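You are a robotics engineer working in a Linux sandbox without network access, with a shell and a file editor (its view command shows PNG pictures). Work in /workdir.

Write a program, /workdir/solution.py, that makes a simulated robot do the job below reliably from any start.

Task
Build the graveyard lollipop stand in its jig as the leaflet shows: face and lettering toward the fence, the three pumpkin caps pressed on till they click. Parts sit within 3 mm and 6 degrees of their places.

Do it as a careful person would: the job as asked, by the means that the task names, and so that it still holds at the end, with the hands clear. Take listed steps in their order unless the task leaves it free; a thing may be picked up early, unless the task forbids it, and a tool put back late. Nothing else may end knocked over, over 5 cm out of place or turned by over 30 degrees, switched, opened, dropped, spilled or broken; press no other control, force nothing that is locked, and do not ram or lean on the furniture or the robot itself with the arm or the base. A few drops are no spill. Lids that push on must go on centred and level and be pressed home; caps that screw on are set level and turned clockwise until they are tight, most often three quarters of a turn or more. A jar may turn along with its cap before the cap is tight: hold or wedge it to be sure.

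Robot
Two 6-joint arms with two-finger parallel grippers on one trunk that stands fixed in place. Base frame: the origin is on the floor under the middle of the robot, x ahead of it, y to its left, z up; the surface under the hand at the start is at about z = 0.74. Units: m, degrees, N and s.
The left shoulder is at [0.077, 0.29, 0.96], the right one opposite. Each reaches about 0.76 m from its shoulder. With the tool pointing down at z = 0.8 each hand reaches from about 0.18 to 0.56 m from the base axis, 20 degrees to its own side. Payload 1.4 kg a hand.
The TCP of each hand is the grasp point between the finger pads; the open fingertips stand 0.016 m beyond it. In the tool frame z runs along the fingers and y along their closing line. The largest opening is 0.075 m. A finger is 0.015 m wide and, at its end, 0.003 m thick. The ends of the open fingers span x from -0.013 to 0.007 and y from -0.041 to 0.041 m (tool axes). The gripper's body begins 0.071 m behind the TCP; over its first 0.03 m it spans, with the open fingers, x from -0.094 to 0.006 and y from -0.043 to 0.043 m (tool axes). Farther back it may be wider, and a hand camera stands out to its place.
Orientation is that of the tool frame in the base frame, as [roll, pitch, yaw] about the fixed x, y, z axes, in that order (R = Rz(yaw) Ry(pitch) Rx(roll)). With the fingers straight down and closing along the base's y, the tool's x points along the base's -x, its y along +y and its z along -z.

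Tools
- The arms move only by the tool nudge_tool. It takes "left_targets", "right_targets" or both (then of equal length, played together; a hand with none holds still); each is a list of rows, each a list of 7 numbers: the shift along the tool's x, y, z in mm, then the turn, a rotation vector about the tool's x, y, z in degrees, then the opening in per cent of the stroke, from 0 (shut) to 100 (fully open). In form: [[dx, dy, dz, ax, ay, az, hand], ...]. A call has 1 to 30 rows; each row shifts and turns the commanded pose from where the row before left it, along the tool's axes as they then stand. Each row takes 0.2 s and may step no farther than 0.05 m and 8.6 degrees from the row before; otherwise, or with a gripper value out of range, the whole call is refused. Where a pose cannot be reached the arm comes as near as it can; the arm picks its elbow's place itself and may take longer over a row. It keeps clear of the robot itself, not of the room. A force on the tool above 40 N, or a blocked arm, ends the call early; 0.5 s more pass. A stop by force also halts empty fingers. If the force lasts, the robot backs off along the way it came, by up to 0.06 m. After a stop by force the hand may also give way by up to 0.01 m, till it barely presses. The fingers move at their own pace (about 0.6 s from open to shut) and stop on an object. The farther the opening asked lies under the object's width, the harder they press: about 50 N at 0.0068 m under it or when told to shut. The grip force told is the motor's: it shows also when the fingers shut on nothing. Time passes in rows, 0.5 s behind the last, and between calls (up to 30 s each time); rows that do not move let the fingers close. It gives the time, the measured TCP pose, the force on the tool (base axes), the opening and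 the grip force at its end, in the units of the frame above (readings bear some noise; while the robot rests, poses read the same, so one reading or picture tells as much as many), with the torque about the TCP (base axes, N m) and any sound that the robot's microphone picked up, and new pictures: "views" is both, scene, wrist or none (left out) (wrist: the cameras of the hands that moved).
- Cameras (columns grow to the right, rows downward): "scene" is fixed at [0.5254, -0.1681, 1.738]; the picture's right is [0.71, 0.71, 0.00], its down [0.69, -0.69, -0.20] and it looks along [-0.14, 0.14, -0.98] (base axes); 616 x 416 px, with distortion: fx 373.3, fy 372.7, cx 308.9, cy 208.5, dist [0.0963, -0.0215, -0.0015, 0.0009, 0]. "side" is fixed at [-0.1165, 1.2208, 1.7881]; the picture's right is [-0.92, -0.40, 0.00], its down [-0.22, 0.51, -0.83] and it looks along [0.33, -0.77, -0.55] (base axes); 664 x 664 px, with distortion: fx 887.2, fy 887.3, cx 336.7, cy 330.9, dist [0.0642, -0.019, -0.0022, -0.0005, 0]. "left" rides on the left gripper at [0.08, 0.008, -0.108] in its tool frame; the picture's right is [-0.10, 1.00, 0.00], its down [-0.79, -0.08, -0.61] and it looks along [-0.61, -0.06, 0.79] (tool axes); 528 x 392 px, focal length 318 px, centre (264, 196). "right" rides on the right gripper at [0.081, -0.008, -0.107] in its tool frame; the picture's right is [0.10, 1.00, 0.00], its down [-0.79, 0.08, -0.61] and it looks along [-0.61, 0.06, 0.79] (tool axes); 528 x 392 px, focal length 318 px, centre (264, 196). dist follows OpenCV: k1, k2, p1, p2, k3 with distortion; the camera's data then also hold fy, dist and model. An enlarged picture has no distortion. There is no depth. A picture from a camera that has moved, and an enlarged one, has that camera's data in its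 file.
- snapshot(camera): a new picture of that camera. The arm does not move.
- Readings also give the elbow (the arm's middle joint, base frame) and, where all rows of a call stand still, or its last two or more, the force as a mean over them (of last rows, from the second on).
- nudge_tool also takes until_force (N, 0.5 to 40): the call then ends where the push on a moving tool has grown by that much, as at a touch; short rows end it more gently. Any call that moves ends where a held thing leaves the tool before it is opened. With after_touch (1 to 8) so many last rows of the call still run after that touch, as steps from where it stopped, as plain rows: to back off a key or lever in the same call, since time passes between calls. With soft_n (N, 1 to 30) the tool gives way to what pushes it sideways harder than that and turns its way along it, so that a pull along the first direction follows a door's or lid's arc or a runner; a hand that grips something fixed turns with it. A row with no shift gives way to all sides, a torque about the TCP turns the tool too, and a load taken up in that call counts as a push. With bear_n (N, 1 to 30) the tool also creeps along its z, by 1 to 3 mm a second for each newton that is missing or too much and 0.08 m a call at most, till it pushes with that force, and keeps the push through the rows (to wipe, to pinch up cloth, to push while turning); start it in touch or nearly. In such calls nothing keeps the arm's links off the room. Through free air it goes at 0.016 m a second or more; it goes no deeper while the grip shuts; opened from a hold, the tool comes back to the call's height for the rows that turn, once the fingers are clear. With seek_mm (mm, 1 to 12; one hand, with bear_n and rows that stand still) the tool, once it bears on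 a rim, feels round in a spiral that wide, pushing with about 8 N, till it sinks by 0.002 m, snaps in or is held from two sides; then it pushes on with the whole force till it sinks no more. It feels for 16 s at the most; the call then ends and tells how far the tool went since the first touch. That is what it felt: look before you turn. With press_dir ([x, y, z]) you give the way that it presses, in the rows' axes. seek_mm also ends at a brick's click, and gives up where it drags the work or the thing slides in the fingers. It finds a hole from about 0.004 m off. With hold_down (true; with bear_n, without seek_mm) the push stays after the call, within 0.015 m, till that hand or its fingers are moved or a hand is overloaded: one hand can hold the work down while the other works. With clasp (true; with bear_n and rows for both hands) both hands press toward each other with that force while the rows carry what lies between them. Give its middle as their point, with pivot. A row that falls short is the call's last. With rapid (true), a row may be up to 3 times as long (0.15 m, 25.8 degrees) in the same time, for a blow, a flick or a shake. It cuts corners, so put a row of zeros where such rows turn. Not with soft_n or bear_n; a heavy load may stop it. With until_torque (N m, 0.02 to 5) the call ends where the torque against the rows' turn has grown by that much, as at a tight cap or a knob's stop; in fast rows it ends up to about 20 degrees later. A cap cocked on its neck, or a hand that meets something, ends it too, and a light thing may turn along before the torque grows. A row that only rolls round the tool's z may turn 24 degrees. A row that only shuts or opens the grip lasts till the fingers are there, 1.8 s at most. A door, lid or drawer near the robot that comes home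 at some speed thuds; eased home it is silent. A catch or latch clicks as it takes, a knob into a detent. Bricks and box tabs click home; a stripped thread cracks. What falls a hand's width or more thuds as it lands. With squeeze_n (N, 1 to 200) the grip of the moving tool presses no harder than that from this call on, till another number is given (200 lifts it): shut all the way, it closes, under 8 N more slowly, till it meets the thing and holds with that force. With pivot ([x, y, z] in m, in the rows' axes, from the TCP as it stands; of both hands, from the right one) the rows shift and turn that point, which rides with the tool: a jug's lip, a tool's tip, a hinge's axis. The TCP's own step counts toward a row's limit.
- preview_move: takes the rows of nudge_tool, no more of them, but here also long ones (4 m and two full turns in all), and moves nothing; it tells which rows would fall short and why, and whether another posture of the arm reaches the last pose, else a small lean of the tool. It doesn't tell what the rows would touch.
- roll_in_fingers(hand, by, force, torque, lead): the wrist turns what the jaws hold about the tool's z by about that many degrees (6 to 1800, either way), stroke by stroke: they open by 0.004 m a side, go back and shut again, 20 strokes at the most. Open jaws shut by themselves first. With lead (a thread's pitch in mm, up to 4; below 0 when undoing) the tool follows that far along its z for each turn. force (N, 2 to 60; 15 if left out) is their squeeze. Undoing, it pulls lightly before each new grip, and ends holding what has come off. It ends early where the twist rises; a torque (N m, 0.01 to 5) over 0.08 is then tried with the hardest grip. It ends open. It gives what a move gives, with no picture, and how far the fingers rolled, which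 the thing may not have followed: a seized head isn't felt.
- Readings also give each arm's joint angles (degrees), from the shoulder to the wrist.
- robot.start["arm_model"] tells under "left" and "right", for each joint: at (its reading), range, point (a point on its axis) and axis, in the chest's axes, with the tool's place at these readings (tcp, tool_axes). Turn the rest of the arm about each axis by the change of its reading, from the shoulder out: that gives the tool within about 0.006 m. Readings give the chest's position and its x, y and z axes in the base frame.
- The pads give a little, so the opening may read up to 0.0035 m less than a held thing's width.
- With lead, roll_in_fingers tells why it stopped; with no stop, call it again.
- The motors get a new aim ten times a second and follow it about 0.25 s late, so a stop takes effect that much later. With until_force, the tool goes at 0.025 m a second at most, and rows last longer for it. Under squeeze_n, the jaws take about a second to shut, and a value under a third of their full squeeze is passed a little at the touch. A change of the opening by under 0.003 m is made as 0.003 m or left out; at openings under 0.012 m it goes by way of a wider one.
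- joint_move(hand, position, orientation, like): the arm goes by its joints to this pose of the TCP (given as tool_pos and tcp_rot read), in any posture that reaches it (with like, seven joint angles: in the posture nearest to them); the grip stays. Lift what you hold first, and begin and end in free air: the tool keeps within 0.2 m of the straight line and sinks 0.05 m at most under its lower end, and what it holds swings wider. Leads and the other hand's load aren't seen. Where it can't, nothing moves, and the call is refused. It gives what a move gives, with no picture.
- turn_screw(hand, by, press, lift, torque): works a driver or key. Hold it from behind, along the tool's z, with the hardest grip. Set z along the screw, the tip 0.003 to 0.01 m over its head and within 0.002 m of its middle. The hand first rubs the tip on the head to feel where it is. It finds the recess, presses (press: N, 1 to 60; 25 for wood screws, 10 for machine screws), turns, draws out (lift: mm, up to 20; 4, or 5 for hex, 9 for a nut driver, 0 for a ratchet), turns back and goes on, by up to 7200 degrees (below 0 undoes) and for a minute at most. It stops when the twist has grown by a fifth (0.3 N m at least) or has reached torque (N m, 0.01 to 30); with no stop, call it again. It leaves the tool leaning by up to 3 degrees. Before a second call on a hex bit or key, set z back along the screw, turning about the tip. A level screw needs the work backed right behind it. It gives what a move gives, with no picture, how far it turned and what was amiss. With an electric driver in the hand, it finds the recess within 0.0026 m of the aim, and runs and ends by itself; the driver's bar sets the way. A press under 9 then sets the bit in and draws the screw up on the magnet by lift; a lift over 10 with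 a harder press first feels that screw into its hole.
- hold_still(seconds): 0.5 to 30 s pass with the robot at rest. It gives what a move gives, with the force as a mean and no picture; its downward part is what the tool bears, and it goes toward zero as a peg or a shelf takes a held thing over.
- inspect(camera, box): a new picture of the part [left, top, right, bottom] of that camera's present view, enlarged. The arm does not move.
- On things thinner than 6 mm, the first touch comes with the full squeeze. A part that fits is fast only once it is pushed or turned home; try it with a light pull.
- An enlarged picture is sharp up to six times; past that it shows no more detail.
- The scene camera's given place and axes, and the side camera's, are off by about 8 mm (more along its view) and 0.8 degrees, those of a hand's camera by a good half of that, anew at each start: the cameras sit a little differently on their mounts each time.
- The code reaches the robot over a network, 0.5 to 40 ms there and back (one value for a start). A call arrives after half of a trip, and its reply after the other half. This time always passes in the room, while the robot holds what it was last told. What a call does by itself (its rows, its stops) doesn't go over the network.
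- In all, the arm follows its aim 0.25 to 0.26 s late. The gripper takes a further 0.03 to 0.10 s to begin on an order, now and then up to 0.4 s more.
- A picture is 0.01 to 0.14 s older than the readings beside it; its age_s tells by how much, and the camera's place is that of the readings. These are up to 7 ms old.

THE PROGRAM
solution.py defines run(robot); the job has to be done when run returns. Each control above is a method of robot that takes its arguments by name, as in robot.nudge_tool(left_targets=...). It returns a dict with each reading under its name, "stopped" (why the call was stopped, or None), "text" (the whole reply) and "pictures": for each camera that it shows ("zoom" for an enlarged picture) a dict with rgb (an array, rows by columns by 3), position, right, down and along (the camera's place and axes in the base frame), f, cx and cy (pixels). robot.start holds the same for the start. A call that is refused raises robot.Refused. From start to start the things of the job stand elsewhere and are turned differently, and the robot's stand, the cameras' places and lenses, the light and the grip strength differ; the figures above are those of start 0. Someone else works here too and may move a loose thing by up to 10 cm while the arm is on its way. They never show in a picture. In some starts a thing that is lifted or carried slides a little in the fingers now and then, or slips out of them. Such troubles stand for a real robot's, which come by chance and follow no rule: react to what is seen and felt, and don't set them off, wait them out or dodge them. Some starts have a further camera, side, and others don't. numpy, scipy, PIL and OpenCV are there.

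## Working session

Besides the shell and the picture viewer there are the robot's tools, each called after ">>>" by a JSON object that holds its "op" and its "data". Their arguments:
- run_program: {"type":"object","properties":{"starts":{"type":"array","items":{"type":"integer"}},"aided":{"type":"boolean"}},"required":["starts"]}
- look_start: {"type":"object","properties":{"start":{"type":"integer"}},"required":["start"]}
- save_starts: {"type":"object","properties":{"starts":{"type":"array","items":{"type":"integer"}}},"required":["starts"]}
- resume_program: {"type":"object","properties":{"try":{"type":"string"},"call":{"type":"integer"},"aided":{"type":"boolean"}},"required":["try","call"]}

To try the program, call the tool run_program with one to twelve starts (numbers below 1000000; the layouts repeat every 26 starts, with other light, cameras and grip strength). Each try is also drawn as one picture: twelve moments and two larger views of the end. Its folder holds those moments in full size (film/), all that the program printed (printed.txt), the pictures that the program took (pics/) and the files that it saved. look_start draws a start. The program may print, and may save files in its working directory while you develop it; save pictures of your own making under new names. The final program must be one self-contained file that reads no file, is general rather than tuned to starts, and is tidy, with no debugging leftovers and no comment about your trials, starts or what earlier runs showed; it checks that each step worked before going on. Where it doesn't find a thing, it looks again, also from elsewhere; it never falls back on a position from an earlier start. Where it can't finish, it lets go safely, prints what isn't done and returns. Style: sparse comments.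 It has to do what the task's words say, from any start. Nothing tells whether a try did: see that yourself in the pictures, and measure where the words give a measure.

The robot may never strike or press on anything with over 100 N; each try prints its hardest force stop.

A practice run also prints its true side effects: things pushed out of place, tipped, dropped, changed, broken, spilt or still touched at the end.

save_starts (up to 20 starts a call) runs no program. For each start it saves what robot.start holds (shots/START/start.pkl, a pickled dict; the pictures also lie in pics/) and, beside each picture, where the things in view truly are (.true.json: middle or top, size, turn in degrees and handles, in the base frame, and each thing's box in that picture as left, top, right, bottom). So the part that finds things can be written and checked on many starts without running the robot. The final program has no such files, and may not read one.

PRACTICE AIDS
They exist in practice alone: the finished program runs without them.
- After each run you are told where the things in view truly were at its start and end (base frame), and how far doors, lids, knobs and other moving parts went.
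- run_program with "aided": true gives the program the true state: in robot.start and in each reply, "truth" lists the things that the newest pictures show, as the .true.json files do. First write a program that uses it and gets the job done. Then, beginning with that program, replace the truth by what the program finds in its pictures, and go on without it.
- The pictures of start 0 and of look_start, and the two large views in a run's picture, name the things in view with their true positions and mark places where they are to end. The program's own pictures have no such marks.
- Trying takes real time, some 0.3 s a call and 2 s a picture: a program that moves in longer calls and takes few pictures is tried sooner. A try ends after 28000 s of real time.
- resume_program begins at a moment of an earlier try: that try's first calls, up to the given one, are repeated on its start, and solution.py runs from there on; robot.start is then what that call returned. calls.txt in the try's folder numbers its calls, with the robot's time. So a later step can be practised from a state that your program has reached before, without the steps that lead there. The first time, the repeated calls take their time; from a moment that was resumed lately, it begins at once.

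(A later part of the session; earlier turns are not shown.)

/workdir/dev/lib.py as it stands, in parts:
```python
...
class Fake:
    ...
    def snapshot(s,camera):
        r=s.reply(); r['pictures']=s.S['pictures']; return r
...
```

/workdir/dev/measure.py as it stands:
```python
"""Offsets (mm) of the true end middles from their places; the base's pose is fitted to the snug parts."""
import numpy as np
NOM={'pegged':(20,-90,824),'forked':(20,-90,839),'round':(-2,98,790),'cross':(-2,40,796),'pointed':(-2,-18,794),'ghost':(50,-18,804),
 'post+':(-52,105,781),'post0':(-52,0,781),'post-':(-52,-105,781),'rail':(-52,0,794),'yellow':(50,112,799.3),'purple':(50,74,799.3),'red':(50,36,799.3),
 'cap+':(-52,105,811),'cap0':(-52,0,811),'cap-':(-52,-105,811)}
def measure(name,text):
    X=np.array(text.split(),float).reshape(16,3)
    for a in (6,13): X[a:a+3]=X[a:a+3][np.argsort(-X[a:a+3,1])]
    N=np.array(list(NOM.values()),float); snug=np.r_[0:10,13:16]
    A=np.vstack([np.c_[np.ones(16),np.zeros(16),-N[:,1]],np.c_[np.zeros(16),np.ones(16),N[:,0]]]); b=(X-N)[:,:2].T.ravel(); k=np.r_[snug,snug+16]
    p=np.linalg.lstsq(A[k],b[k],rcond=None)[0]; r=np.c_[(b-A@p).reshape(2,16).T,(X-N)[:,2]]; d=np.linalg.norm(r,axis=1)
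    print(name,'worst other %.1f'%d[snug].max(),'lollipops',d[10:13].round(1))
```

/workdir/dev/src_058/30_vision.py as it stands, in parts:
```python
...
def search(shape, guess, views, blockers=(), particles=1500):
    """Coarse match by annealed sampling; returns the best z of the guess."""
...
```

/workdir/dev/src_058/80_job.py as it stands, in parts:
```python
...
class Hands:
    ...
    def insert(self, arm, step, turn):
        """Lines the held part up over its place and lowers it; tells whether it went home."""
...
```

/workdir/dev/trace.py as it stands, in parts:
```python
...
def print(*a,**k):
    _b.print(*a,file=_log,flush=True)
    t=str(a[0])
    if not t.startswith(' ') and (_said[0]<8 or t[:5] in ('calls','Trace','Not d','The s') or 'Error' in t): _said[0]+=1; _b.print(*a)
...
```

```bash
cd /workdir && python3 - <<'E'
import sys; sys.path.insert(0,'dev')
from measure import measure
measure('1308',"621 -125 824 621 -125 839 599 63 790 599 6 796 599 -53 794 651 -53 804 549 -139 781 549 71 781 549 -34 781 549 -35 794 651 75 799 652 42 799 654 1 799 549 -139 811 549 -34 811 549 71 811")
measure('1313',"621 -175 824 622 -175 839 600 13 790 600 -45 796 600 -103 794 652 -103 804 549 -190 781 550 -84 781 550 21 781 550 -84 794 652 27 799 651 -14 799 651 -49 800 549 -190 811 550 -84 811 550 21 811")
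measure('1304',"622 -175 824 622 -175 839 599 13 790 600 -44 796 600 -102 794 652 -103 804 550 -190 781 549 -84 781 549 20 781 549 -85 794 652 25 799 652 -8 799 649 -48 799 550 -190 811 549 20 811 549 -84 811")
measure('1311',"521 -175 824 521 -174 839 499 13 790 499 -45 796 499 -103 794 551 -103 804 449 -84 781 448 -189 781 449 21 781 449 -84 794 551 28 799 551 -11 799 551 -50 800 448 -189 811 449 21 811 449 -84 811")
measure('1317',"622 -174 824 622 -174 839 600 14 790 600 -44 796 600 -102 794 652 -103 804 550 21 781 549 -189 781 549 -84 781 549 -84 794 649 27 799 651 -13 799 652 -49 800 549 -189 811 550 21 811 549 -84 811")
measure('1320',"521 -125 824 521 -125 839 498 63 790 499 5 796 499 -53 794 551 -52 804 449 -35 781 449 -140 781 448 70 781 449 -34 794 549 75 799 550 37 799 552 1 800 449 -35 811 449 -140 811 448 70 811")
E
grep -n -i "stop\|40 N" runs/058_start1313/calls.txt | head -5 | cut -c1-400; grep -n -i "left the" runs/058_start1308/calls.txt | head -5 | cut -c1-400; ls runs/058_start1313 runs/058_start1313/pics | head -30; sed -n 1,5p runs/058_start1313/calls.txt | cut -c1-300
```

```text
1308 worst other 0.6 lollipops [2.4 2.7 3. ]
1313 worst other 0.7 lollipops [0.5 3.3 1.2]
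1304 worst other 1.0 lollipops [2.7 2.6 2.4]
1311 worst other 0.8 lollipops [0.8 0.5 1.5]
1317 worst other 0.8 lollipops [3.1 2.9 1. ]
1320 worst other 1.0 lollipops [2.8 2.5 1.6]
runs/058_start1313:
calls.txt
film
film.png
pics
printed.txt
solution.py

runs/058_start1313/pics:
000_left.json
000_left.png
000_right.json
000_right.png
000_scene.json
000_scene.png
000_side.json
000_side.png
006_scene.json
006_scene.png
011_left.json
011_left.png
018_left.json
018_left.png
023_left.json
023_left.png
030_left.json
030_left.png
037_left.json
037_left.png
044_left.json
1 0.2 s preview_move
2 4.9 s nudge_tool
3 5.0 s preview_move
4 9.7 s nudge_tool
5 9.7 s snapshot
```

View /workdir/runs/058_start1313/film.png

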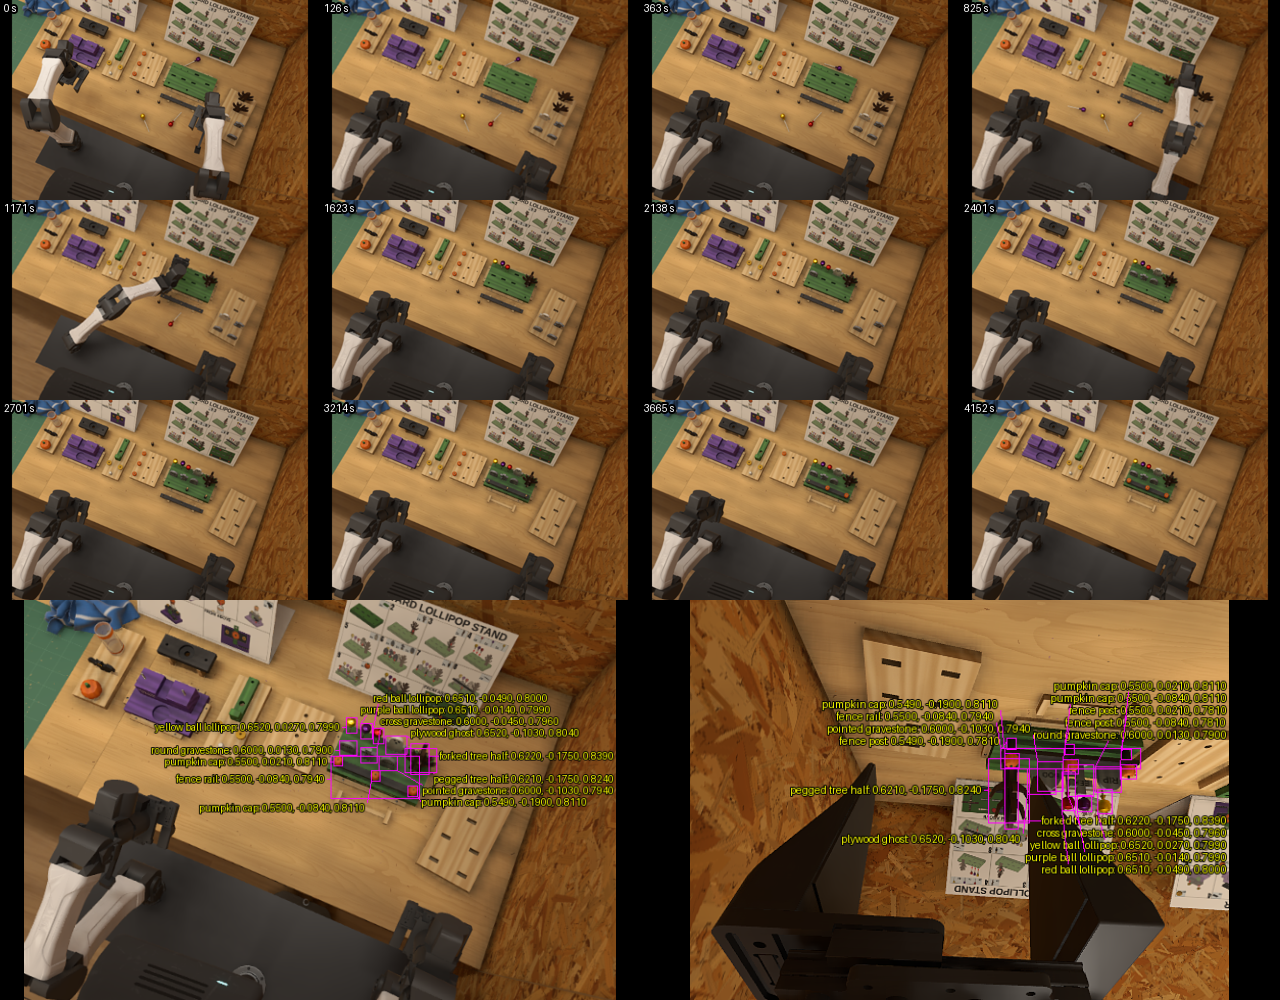

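```bash
cd /workdir && cat runs/058_start1313/pics/011_left.json | head -c 600; echo; awk '{print $4,$5,$6}' runs/058_start1313/calls.txt | sort | uniq -c; python3 - <<'E'
import glob,re
for run in ('058_start1313','058_start1308'):
    C=[l.split() for l in open(f'/workdir/runs/{run}/calls.txt')]
    sc=sorted(int(re.search(r'/(\d+)_scene',f).group(1)) for f in glob.glob(f'/workdir/runs/{run}/pics/*_scene.png'))
    print(run,len(C),len(glob.glob(f'/workdir/runs/{run}/pics/*.png')),sc)
    for k in range(2,len(C)-2):
        dt=float(C[k][1])-float(C[k-1][1])
        if C[k][3]=='nudge_tool' and C[k+1][3]=='hold_still' and C[k+2][3] in('preview_move',) and 3.5<dt<4.6 and run[-2:]=='13': print(C[k][0],C[k][1],round(dt,1),end=' | ')
    print()
E
```

```text
{"position": [0.4617, 0.1603, 0.9853], "right": [0.7072, -0.1204, 0.6967], "down": [-0.5886, -0.6462, 0.4858], "along": [0.3917, -0.7535, -0.528], "f": 317.8, "cx": 264.0, "cy": 196.0, "age_s": 0.018}
    377 hold_still  
    517 inspect  
    871 nudge_tool  
    730 preview_move  
    321 snapshot  
058_start1313 2816 842 [0, 6, 150, 157, 209, 255, 355, 362, 456, 588, 689, 837, 862, 970, 1062, 1144, 1239, 1330, 1436, 1533, 1621, 1717, 1816, 1986, 2094, 2191, 2258, 2360, 2381, 2487, 2655, 2753]

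058_start1308 2656 791 [0, 7, 159, 167, 259, 267, 317, 411, 419, 508, 568, 692, 821, 902, 1005, 1112, 1269, 1374, 1478, 1571, 1668, 1759, 1858, 1960, 2191, 2281, 2349, 2449, 2472, 2566]
```

```bash
cd /workdir && sed -n 770,865p runs/058_start1313/calls.txt | awk '{printf "%s:%s:%s ",$1,$2,substr($4,1,4)}'; cat > /tmp/k.py <<'E'
import sys,glob,re,cv2,numpy as np
run,a,b=sys.argv[1],int(sys.argv[2]),int(sys.argv[3]); pat=sys.argv[4] if len(sys.argv)>4 else ''
F=sorted((int(re.search(r'/(\d+)_\w+\.png',f).group(1)),f) for f in glob.glob(f'/workdir/runs/{run}/pics/*.png'))
I=[]
for n,f in F:
    if a<=n<=b and re.search(pat,f.split('/')[-1]):
        im=cv2.resize(cv2.imread(f),(396,294),interpolation=cv2.INTER_AREA); im=(255*(im/255)**0.75).astype(np.uint8); cv2.putText(im,f.split('/')[-1],(4,16),0,0.55,(255,255,255),2); I.append(im)
I=I[-16:]; I+=[I[0]*0]*(-len(I)%4)
cv2.imwrite('/tmp/s.png',np.vstack([np.hstack(I[k:k+4]) for k in range(0,len(I),4)]))
E
python3 /tmp/k.py 058_start1313 770 861 'left|right'
```

```text
770:1296.0:nudg 771:1298.5:hold 772:1299.8:nudg 773:1299.8:prev 774:1302.0:nudg 775:1302.0:prev 776:1305.7:nudg 777:1306.7:hold 778:1306.7:snap 779:1306.7:insp 780:1308.2:hold 781:1308.2:snap 782:1308.2:insp 783:1309.2:prev 784:1315.7:nudg 785:1315.7:prev 786:1317.2:nudg 787:1317.3:prev 788:1323.7:nudg 789:1323.7:snap 790:1323.7:insp 791:1323.7:insp 792:1323.7:insp 793:1323.8:insp 794:1323.8:insp 795:1323.8:insp 796:1326.3:prev 797:1332.8:nudg 798:1332.8:prev 799:1334.1:nudg 800:1335.1:hold 801:1335.1:snap 802:1335.1:insp 803:1335.6:prev 804:1342.1:nudg 805:1342.1:prev 806:1344.8:nudg 807:1345.8:hold 808:1345.8:snap 809:1345.8:insp 810:1347.2:prev 811:1353.7:nudg 812:1353.7:prev 813:1355.0:nudg 814:1355.0:snap 815:1355.0:insp 816:1355.1:insp 817:1355.1:insp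 818:1355.1:insp 819:1355.1:insp 820:1355.2:insp 821:1358.3:prev 822:1364.5:nudg 823:1365.5:hold 824:1365.5:snap 825:1365.5:insp 826:1365.9:prev 827:1371.8:nudg 828:1372.8:hold 829:1372.8:snap 830:1372.8:insp 831:1382.0:prev 832:1388.5:nudg 833:1388.5:prev 834:1389.6:nudg 835:1390.6:hold 836:1390.6:snap 837:1390.6:insp 838:1394.0:nudg 839:1394.0:prev 840:1397.3:nudg 841:1397.3:prev 842:1400.0:nudg 843:1400.0:prev 844:1402.4:nudg 845:1404.1:nudg 846:1405.1:hold 847:1405.1:prev 848:1408.2:nudg 849:1409.8:prev 850:1416.3:nudg 851:1416.3:prev 852:1419.6:nudg 853:1421.1:nudg 854:1422.1:prev 855:1428.6:nudg 856:1429.6:hold 857:1429.6:snap 858:1429.6:insp 859:1431.2:hold 860:1431.2:snap 861:1431.3:insp 862:1432.7:prev 863:1435.8:nudg 864:1435.8:prev 865:1438.7:nudg 
```

View /tmp/s.png

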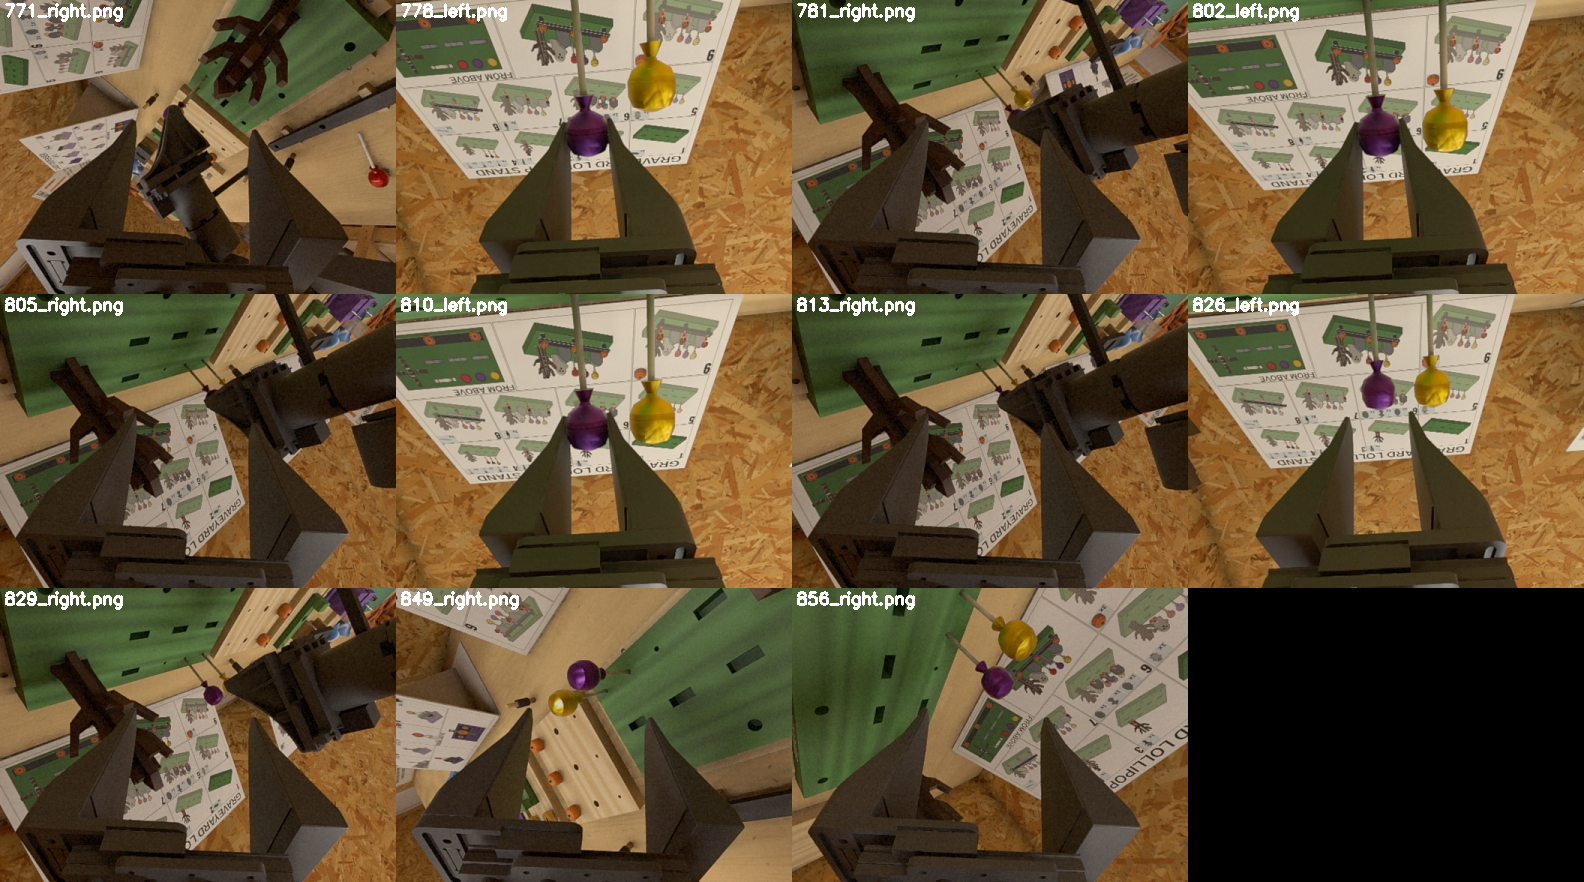

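```bash
cd /workdir && python3 - <<'E'
import glob,re
for run in ('058_start1313','058_start1308'):
    C=[l.split() for l in open(f'/workdir/runs/{run}/calls.txt')]
    F=sorted((int(re.search(r'/(\d+)_\w+\.png',f).group(1)),f.split('_')[-1][:-4]) for f in glob.glob(f'/workdir/runs/{run}/pics/*.png') if '/000_' not in f)
    pc=[int(c[0]) for c in C if c[3] in('snapshot','inspect')]
    print(run,len(F),len(pc),'scene calls',[(c,f[0]) for c,f in zip(pc,F) if f[1]=='scene'])
    for k in range(2,len(C)-2):
        dt=float(C[k][1])-float(C[k-1][1])
        if C[k-1][3]=='preview_move' and C[k][3]=='nudge_tool' and C[k+1][3]=='hold_still' and C[k+2][3] in('preview_move','nudge_tool'): print(C[k][0],round(dt,1),end=' | ')
    print()
E
```

```text
058_start1313 838 838 scene calls [(5, 6), (126, 150), (133, 157), (181, 209), (224, 255), (319, 355), (326, 362), (417, 456), (545, 588), (644, 689), (789, 837), (814, 862), (921, 970), (1012, 1062), (1093, 1144), (1187, 1239), (1277, 1330), (1382, 1436), (1478, 1533), (1565, 1621), (1660, 1717), (1758, 1816), (1927, 1986), (2035, 2094), (2132, 2191), (2199, 2258), (2301, 2360), (2322, 2381), (2428, 2487), (2595, 2655), (2693, 2753)]
164 2.9 | 167 2.3 | 170 3.5 | 213 2.9 | 255 3.5 | 258 2.9 | 261 2.7 | 270 2.3 | 273 2.3 | 1786 3.5 | 1789 2.9 | 1792 2.7 | 1801 2.4 | 1804 2.3 | 1813 2.3 | 1816 2.3 | 1955 3.5 | 1958 2.9 | 1961 2.7 | 1970 2.3 | 2084 3.1 | 2087 2.9 | 2370 3.1 | 2373 2.9 | 2385 2.9 | 2388 2.9 | 2457 3.5 | 2489 3.1 | 2492 2.9 | 
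058_start1308 787 787 scene calls [(5, 7), (133, 159), (141, 167), (227, 259), (235, 267), (282, 317), (372, 411), (380, 419), (466, 508), (525, 568), (646, 692), (773, 821), (853, 902), (955, 1005), (1061, 1112), (1216, 1269), (1320, 1374), (1423, 1478), (1515, 1571), (1611, 1668), (1701, 1759), (1799, 1858), (1900, 1960), (2129, 2191), (2219, 2281), (2287, 2349), (2387, 2449), (2410, 2472), (2504, 2566)]
172 3.5 | 175 2.9 | 178 2.8 | 268 3.0 | 271 2.3 | 314 3.6 | 317 2.9 | 320 2.7 | 329 2.3 | 492 3.4 | 495 3.1 | 498 2.7 | 515 2.0 | 554 2.9 | 557 2.8 | 1245 3.5 | 1248 2.7 | 1257 2.4 | 1374 3.2 | 1377 2.9 | 1471 3.2 | 1474 3.0 | 1499 2.2 | 2460 3.1 | 2463 3.0 | 2534 3.6 | 2537 2.9 | 2540 2.7 | 2549 2.3 | 2575 3.2 | 2578 2.9 | 
```

```bash
cd /workdir && sed -n 2428,2500p runs/058_start1313/calls.txt | awk '{printf "%s:%s:%s ",$1,$2,substr($4,1,4)}'; python3 /tmp/k.py 058_start1313 2440 2560 'left|right|scene'
```

```text
2428:3664.8:snap 2429:3664.8:insp 2430:3664.9:insp 2431:3664.9:insp 2432:3664.9:insp 2433:3664.9:insp 2434:3665.0:insp 2435:3667.7:nudg 2436:3668.0:prev 2437:3674.5:nudg 2438:3674.5:prev 2439:3675.4:nudg 2440:3676.4:hold 2441:3676.4:snap 2442:3676.5:insp 2443:3676.8:prev 2444:3683.5:nudg 2445:3683.5:prev 2446:3685.1:nudg 2447:3686.1:hold 2448:3686.1:snap 2449:3686.1:insp 2450:3693.2:prev 2451:3697.5:nudg 2452:3698.5:hold 2453:3698.5:snap 2454:3698.5:insp 2455:3702.7:nudg 2456:3702.8:prev 2457:3706.3:nudg 2458:3707.3:hold 2459:3707.3:prev 2460:3710.2:nudg 2461:3710.2:prev 2462:3712.9:nudg 2463:3713.9:hold 2464:3714.9:hold 2465:3714.9:snap 2466:3715.0:insp 2467:3715.5:prev 2468:3717.8:nudg 2469:3718.8:hold 2470:3719.8:hold 2471:3719.8:snap 2472:3719.8:insp 2473:3722.4:nudg 2474:3723.4:hold 2475:3723.4:prev 2476:3726.5:nudg 2477:3727.9:prev 2478:3734.3:nudg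 2479:3735.1:prev 2480:3741.7:nudg 2481:3742.4:nudg 2482:3743.4:hold 2483:3743.4:snap 2484:3743.4:insp 2485:3745.1:hold 2486:3745.1:snap 2487:3745.1:insp 2488:3746.8:prev 2489:3749.9:nudg 2490:3750.9:hold 2491:3750.9:prev 2492:3753.8:nudg 2493:3754.8:hold 2494:3754.8:prev 2495:3757.8:nudg 2496:3758.8:hold 2497:3759.8:hold 2498:3759.8:snap 2499:3759.8:insp 2500:3761.4:hold 
```

View /tmp/s.png

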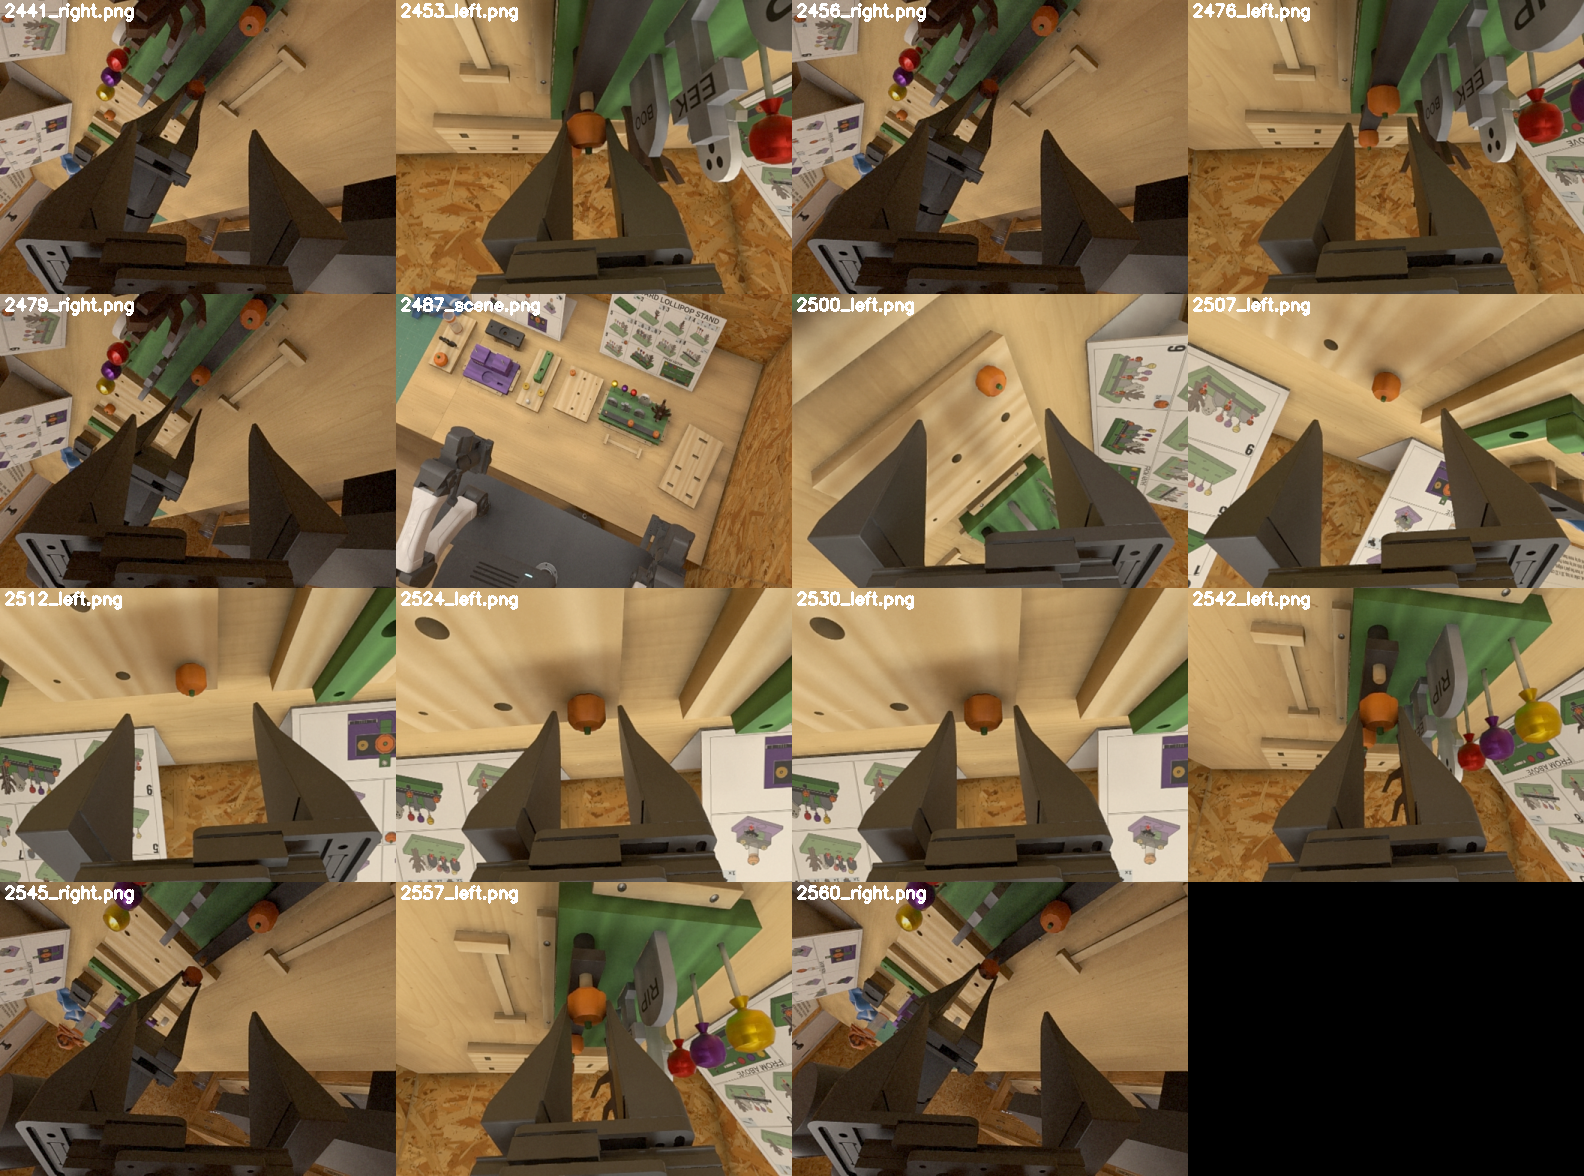

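```bash
cd /workdir && sed -n 140,320p runs/058_start1313/calls.txt | awk '{printf "%s:%s:%s ",$1,$2,substr($4,1,4)}'; python3 /tmp/k.py 058_start1313 165 330 'left|right|scene'
```

```text
140:268.3:prev 141:274.9:nudg 142:274.9:prev 143:276.6:nudg 144:277.6:hold 145:277.6:snap 146:277.6:insp 147:278.5:prev 148:285.0:nudg 149:285.0:prev 150:289.5:nudg 151:290.5:hold 152:290.5:snap 153:290.6:insp 154:322.5:nudg 155:323.5:hold 156:323.6:prev 157:330.1:nudg 158:330.1:prev 159:333.2:nudg 160:334.2:hold 161:334.2:snap 162:334.3:insp 163:335.8:prev 164:338.7:nudg 165:339.7:hold 166:339.7:prev 167:342.0:nudg 168:343.0:hold 169:343.0:prev 170:346.5:nudg 171:347.5:hold 172:347.5:prev 173:349.8:nudg 174:351.2:nudg 175:351.2:prev 176:354.9:nudg 177:355.0:prev 178:361.5:nudg 179:361.5:prev 180:363.2:nudg 181:363.2:snap 182:363.3:insp 183:363.3:insp 184:363.3:insp 185:363.4:insp 186:363.4:insp 187:363.4:insp 188:371.4:nudg 189:371.8:prev 190:378.3:nudg 191:378.3:prev 192:380.0:nudg 193:381.0:hold 194:381.0:snap 195:381.1:insp 196:381.6:prev 197:388.1:nudg 198:388.1:prev 199:390.2:nudg 200:391.2:hold 201:391.2:snap 202:391.2:insp 203:426.9:nudg 204:427.9:hold 205:428.1:prev 206:434.7:nudg 207:434.7:prev 208:437.0:nudg 209:438.0:hold 210:438.0:snap 211:438.0:insp 212:439.5:prev 213:442.4:nudg 214:443.4:hold 215:443.4:prev 216:449.9:nudg 217:450.6:nudg 218:450.6:prev 219:454.1:nudg 220:454.3:prev 221:461.0:nudg 222:461.0:prev 223:462.5:nudg 224:462.5:snap 225:462.6:insp 226:462.6:insp 227:462.6:insp 228:462.6:insp 229:462.6:insp 230:462.7:insp 231:470.6:nudg 232:471.0:prev 233:477.5:nudg 234:477.5:prev 235:478.8:nudg 236:479.9:hold 237:479.9:snap 238:479.9:insp 239:480.7:prev 240:487.2:nudg 241:487.2:prev 242:490.9:nudg 243:491.9:hold 244:491.9:snap 245:491.9:insp 246:517.1:nudg 247:517.3:prev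 248:523.8:nudg 249:523.8:prev 250:524.9:nudg 251:526.0:hold 252:526.0:snap 253:526.0:insp 254:527.8:prev 255:531.3:nudg 256:532.3:hold 257:532.4:prev 258:535.3:nudg 259:536.3:hold 260:536.3:prev 261:539.0:nudg 262:540.0:hold 263:540.0:prev 264:542.3:nudg 265:543.3:hold 266:544.3:hold 267:544.3:snap 268:544.4:insp 269:544.9:prev 270:547.2:nudg 271:548.2:hold 272:548.2:prev 273:550.5:nudg 274:551.5:hold 275:551.5:prev 276:553.9:nudg 277:554.9:hold 278:555.9:hold 279:555.9:snap 280:555.9:insp 281:557.9:nudg 282:558.9:hold 283:560.0:nudg 284:561.0:hold 285:561.0:prev 286:564.2:nudg 287:565.5:prev 288:571.1:nudg 289:571.8:prev 290:578.1:nudg 291:579.1:hold 292:579.1:snap 293:579.2:insp 294:580.2:hold 295:580.2:snap 296:580.2:insp 297:587.3:prev 298:593.6:nudg 299:594.0:prev 300:600.6:nudg 301:601.3:nudg 302:601.3:prev 303:604.6:nudg 304:604.6:prev 305:607.5:nudg 306:607.5:prev 307:610.5:nudg 308:610.5:prev 309:613.2:nudg 310:613.2:prev 311:615.5:nudg 312:616.8:nudg 313:616.9:prev 314:620.6:nudg 315:620.7:prev 316:627.2:nudg 317:627.2:prev 318:629.1:nudg 319:629.1:snap 320:629.2:insp 
```

View /tmp/s.png

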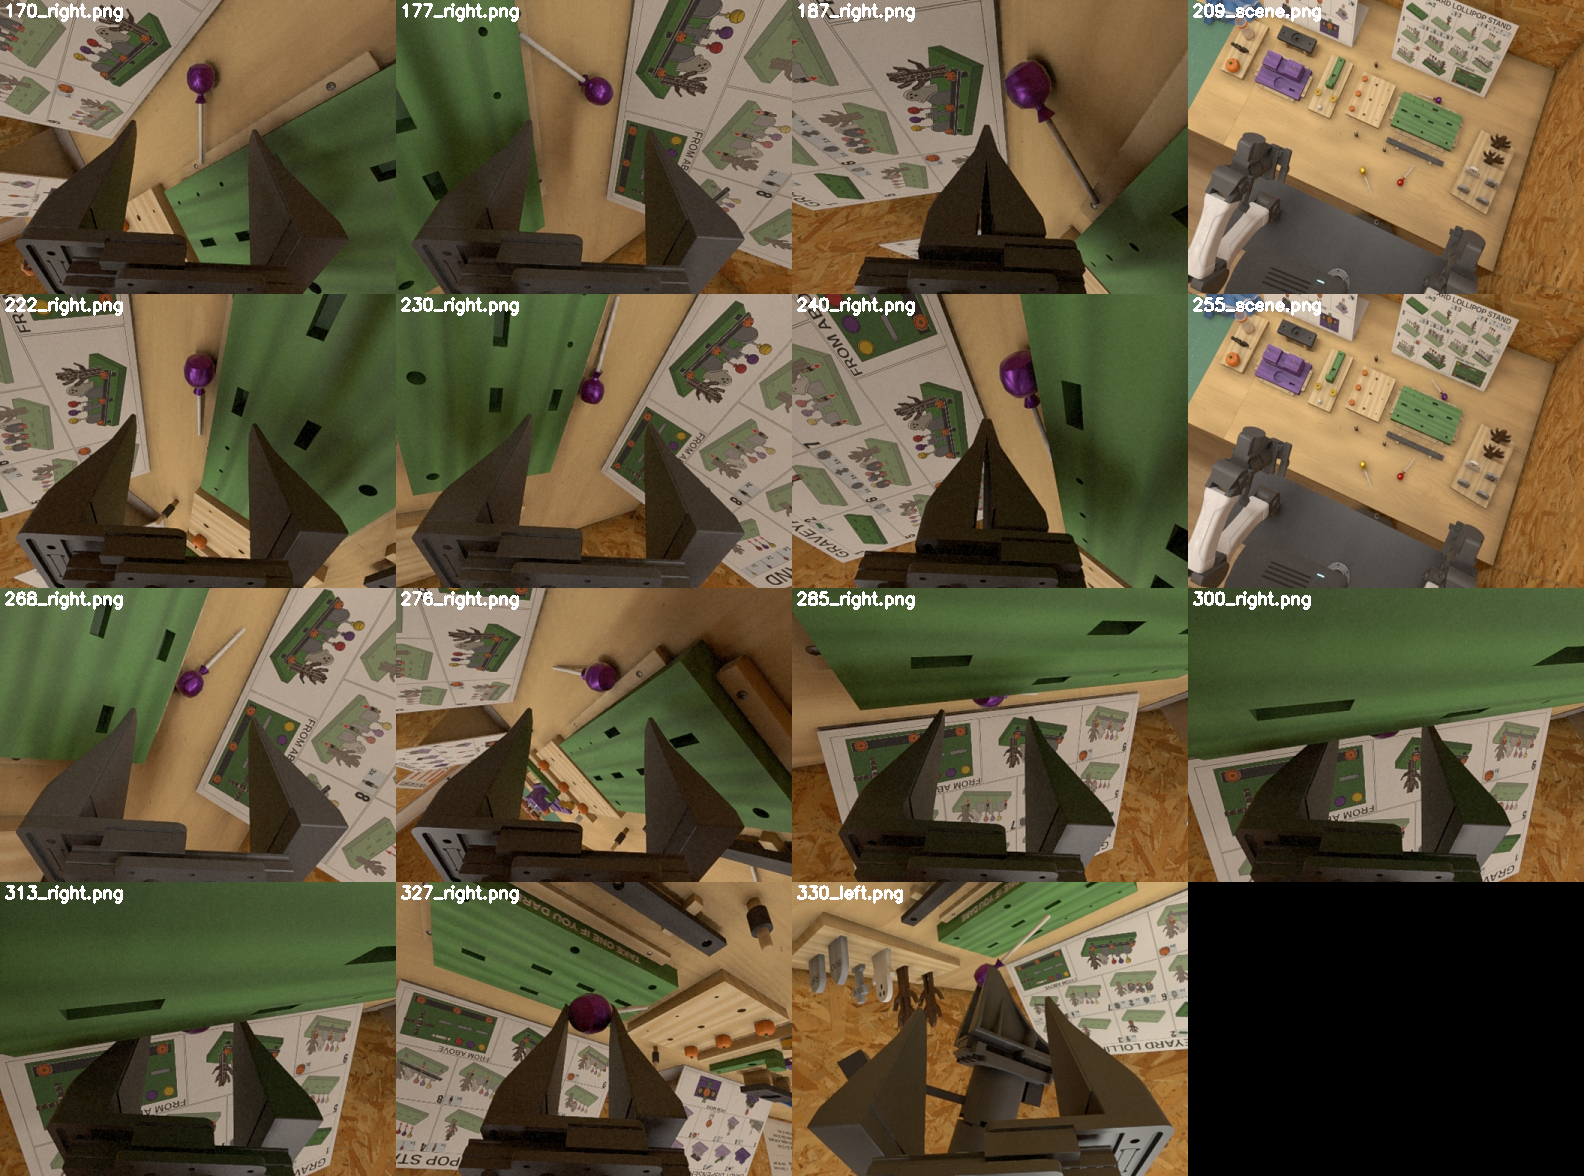

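```bash
cd /workdir && cat > solution.py <<'E'
def run(robot):
    print(robot.start['text'][:1500])
    robot.snapshot(camera='right'); robot.snapshot(camera='scene')
    print(robot.hold_still(seconds=1)['text'][:1200])
E
```

```text
(no output)
```

>>> {"op": "resume_program", "data": {"try": "058_start1313", "call": 170}}

```text
start 1313: the program ran to its end; ended at 348 s after 3 calls; force stops 1, the hardest at 40 N; side effects: none; picture: runs/059_start1313/film.png
truly, at the start (base frame, m): pegged tree half middle [0.546, -0.364, 0.816], turned -97.0 degrees; forked tree half middle [0.614, -0.372, 0.817], turned -97.0 degrees; round gravestone middle [0.402, -0.386, 0.782], turned -97.0 degrees; cross gravestone middle [0.472, -0.395, 0.788], turned -97.0 degrees; pointed gravestone middle [0.412, -0.307, 0.786], turned -97.0 degrees; plywood ghost middle [0.481, -0.315, 0.796], turned -97.0 degrees; fence post middle [0.431, 0.029, 0.768], turned -167.0 degrees; fence post middle [0.44, 0.157, 0.768], turned 84.0 degrees; fence post middle [0.728, 0.194, 0.768], turned -150.0 degrees; fence rail middle [0.473, -0.085, 0.756], turned -90.0 degrees; yellow ball lollipop middle [0.301, 0.052, 0.748], turned 134.0 degrees; purple ball lollipop middle [0.718, -0.052, 0.752], turned 50.0 degrees; red ball lollipop middle [0.382, -0.087, 0.748], turned -110.0 degrees; pumpkin cap middle [0.524, 0.214, 0.771], turned -90.0 degrees; pumpkin cap middle [0.589, 0.214, 0.771], turned -90.0 degrees; pumpkin cap middle [0.654, 0.214, 0.771], turned -90.0 degrees
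truly, at the end (base frame, m): pegged tree half middle [0.546, -0.364, 0.816], turned -97.0 degrees; forked tree half middle [0.614, -0.372, 0.817], turned -97.0 degrees; round gravestone middle [0.402, -0.386, 0.782], turned -97.0 degrees; cross gravestone middle [0.472, -0.395, 0.788], turned -97.0 degrees; pointed gravestone middle [0.412, -0.307, 0.786], turned -97.0 degrees; plywood ghost middle [0.481, -0.315, 0.796], turned -97.0 degrees; fence post middle [0.431, 0.029, 0.768], turned -167.0 degrees; fence post middle [0.44, 0.157, 0.768], turned 84.0 degrees; fence post middle [0.728, 0.194, 0.768], turned -150.0 degrees; fence rail middle [0.473, -0.085, 0.756], turned -90.0 degrees; yellow ball lollipop middle [0.301, 0.052, 0.748], turned 134.0 degrees; purple ball lollipop middle [0.709, -0.063, 0.749], turned -173.0 degrees; red ball lollipop middle [0.382, -0.087, 0.748], turned -110.0 degrees; pumpkin cap middle [0.524, 0.214, 0.771], turned -90.0 degrees; pumpkin cap middle [0.589, 0.214, 0.771], turned -90.0 degrees; pumpkin cap middle [0.654, 0.214, 0.771], turned -90.0 degrees
clock: 346.5
left_tool_pos: [0.1935, 0.2953, 1.0344]
left_tcp_rot: [-175.8, 33.7, -177.0]
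left_ft_force: [0.6, 0.8, -0.2]
left_ft_torque: [0.01, 0.0, -0.03]
left_grip_width: 0.0749
left_grasp_force: 0.1
left_joint angles: [-3.6, -49.6, 0.0, 123.1, 72.9, 85.4, -0.5]
left_elbow: [-0.121, 0.2891, 1.131]
right_tool_pos: [0.7479, -0.1084, 0.7756]
right_tcp_rot: [-122.9, 18.8, -75.8]
right_ft_force: [0.0, 0.2, 1.2]
right_ft_torque: [0.0, 0.0, 0.0]
right_grip_width: 0.0
right_grasp_force: 0.0
right_joint angles: [17.2, 78.8, 0.0, 47.6, -5.2, 82.4, -72.5]
right_elbow: [0.3269, -0.2179, 1.0109]
right joints allow a turn about the tool's z of: [130.0, -40.0]
chest position: [-0.0, 0.0, 0.9601]
chest axes: [[1.0, 0.0, 0.0], [0.0, 1.0, 0.0], [0.0, 0.0, 1.0]]
stops so far: 1, the hardest at 40 N
stopped in row 16 (right hand): the force on the tool passed its limit at 40 N (the readings are from after the stop); the commanded pose is now the measured one
clock: 348.0
left_tool_pos: [0.1935, 0.2953, 1.0344]
left_tcp_rot: [-175.8, 33.7, -177.0]
left_ft_force: [-0.2, -0.3, -0.8]
left_mean force: [-0.03, -0.14, 0.15]
left_ft_torque: [0.02, 0.01, 0.0]
left_grip_width: 0.0749
left_grasp_force: 0.0
left_joint angles: [-3.6, -49.6, 0.0, 123.1, 72.9, 85.4, -0.5]
left_elbow: [-0.121, 0.2891, 1.131]
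right_tool_pos: [0.7479, -0.1084, 0.7757]
right_tcp_rot: [-122.9, 18.8, -75.8]
right_ft_force: [1.2, -0.4, -0.9]
right_mean force: [-0.21, 0.07, 0.0]
right_ft_torque: [0.01, 0.02, -0.02]
right_grip_width: 0.0
right_grasp_force: 0.1
right_joint angles: [17.2, 78.8, 0.0, 47.6, -5.2, 82.4, -72.5]
right_elbow: [0.3269, -0.2179, 1.0109]
chest position: [-0.0, 0.0, 0.9601]
chest axes: [[1.0, 0.0, 0.0], [0.0, 1.0, 0.0], [0.0, 0.0, 1.0]]
stops so far: 1, the hardest at 40 N
```

```bash
cd /workdir && cp dev/final_058.py solution.py; ls -d runs/059*; ls runs/059*/pics | tail -5
```

```text
runs/059_start1313
200_right.json
200_right.png
201_scene.json
201_scene.png
```

```bash
cd /workdir && cmp solution.py dev/final_058.py && python3 - <<'E'
import cv2,numpy as np
a=cv2.imread('runs/059_start1313/pics/200_right.png'); b=cv2.imread('runs/059_start1313/pics/201_scene.png')
b=cv2.resize(b[60:220,340:560],(1056,784),interpolation=cv2.INTER_CUBIC); a=cv2.resize(a,(1056,784),interpolation=cv2.INTER_CUBIC)
cv2.imwrite('/tmp/s.png',cv2.resize((255*(np.hstack([a,b])/255)**.7).astype(np.uint8),None,fx=.7,fy=.7))
E
```

```text
(no output)
```

View /tmp/s.png

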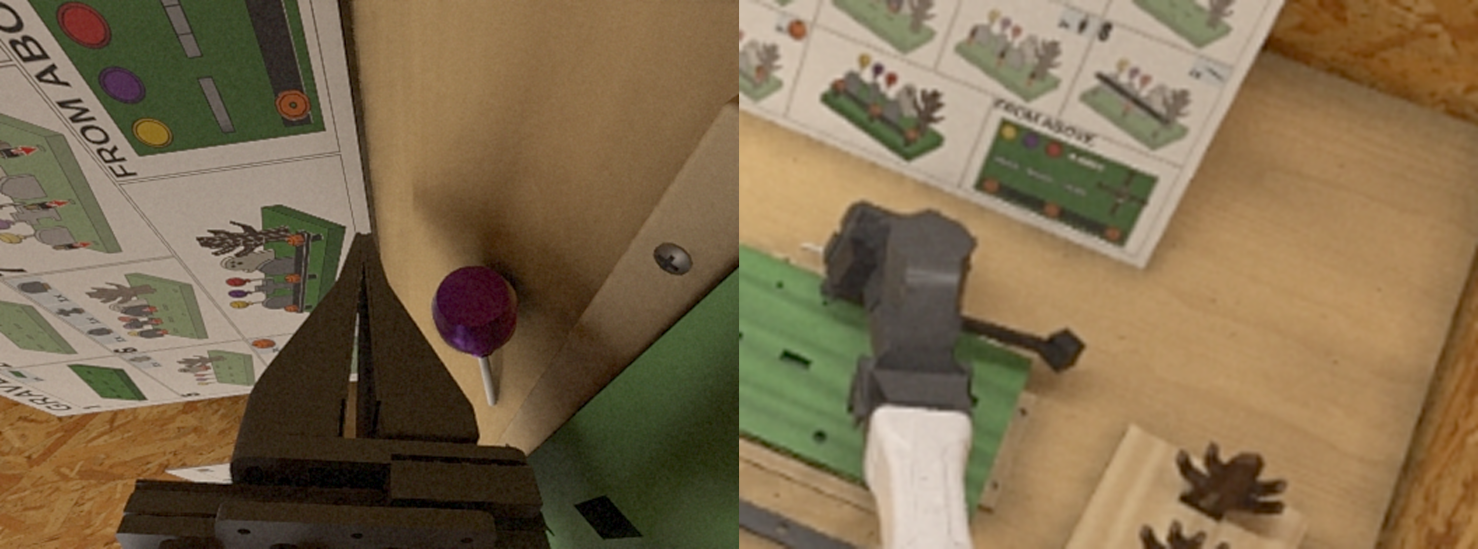

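```bash
cd /workdir && cmp solution.py dev/final_058.py && echo same && wc solution.py && ls runs | tail -5
```

```text
same
  2968  17503 142803 solution.py
058_start1311
058_start1313
058_start1317
058_start1320
059_start1313
```

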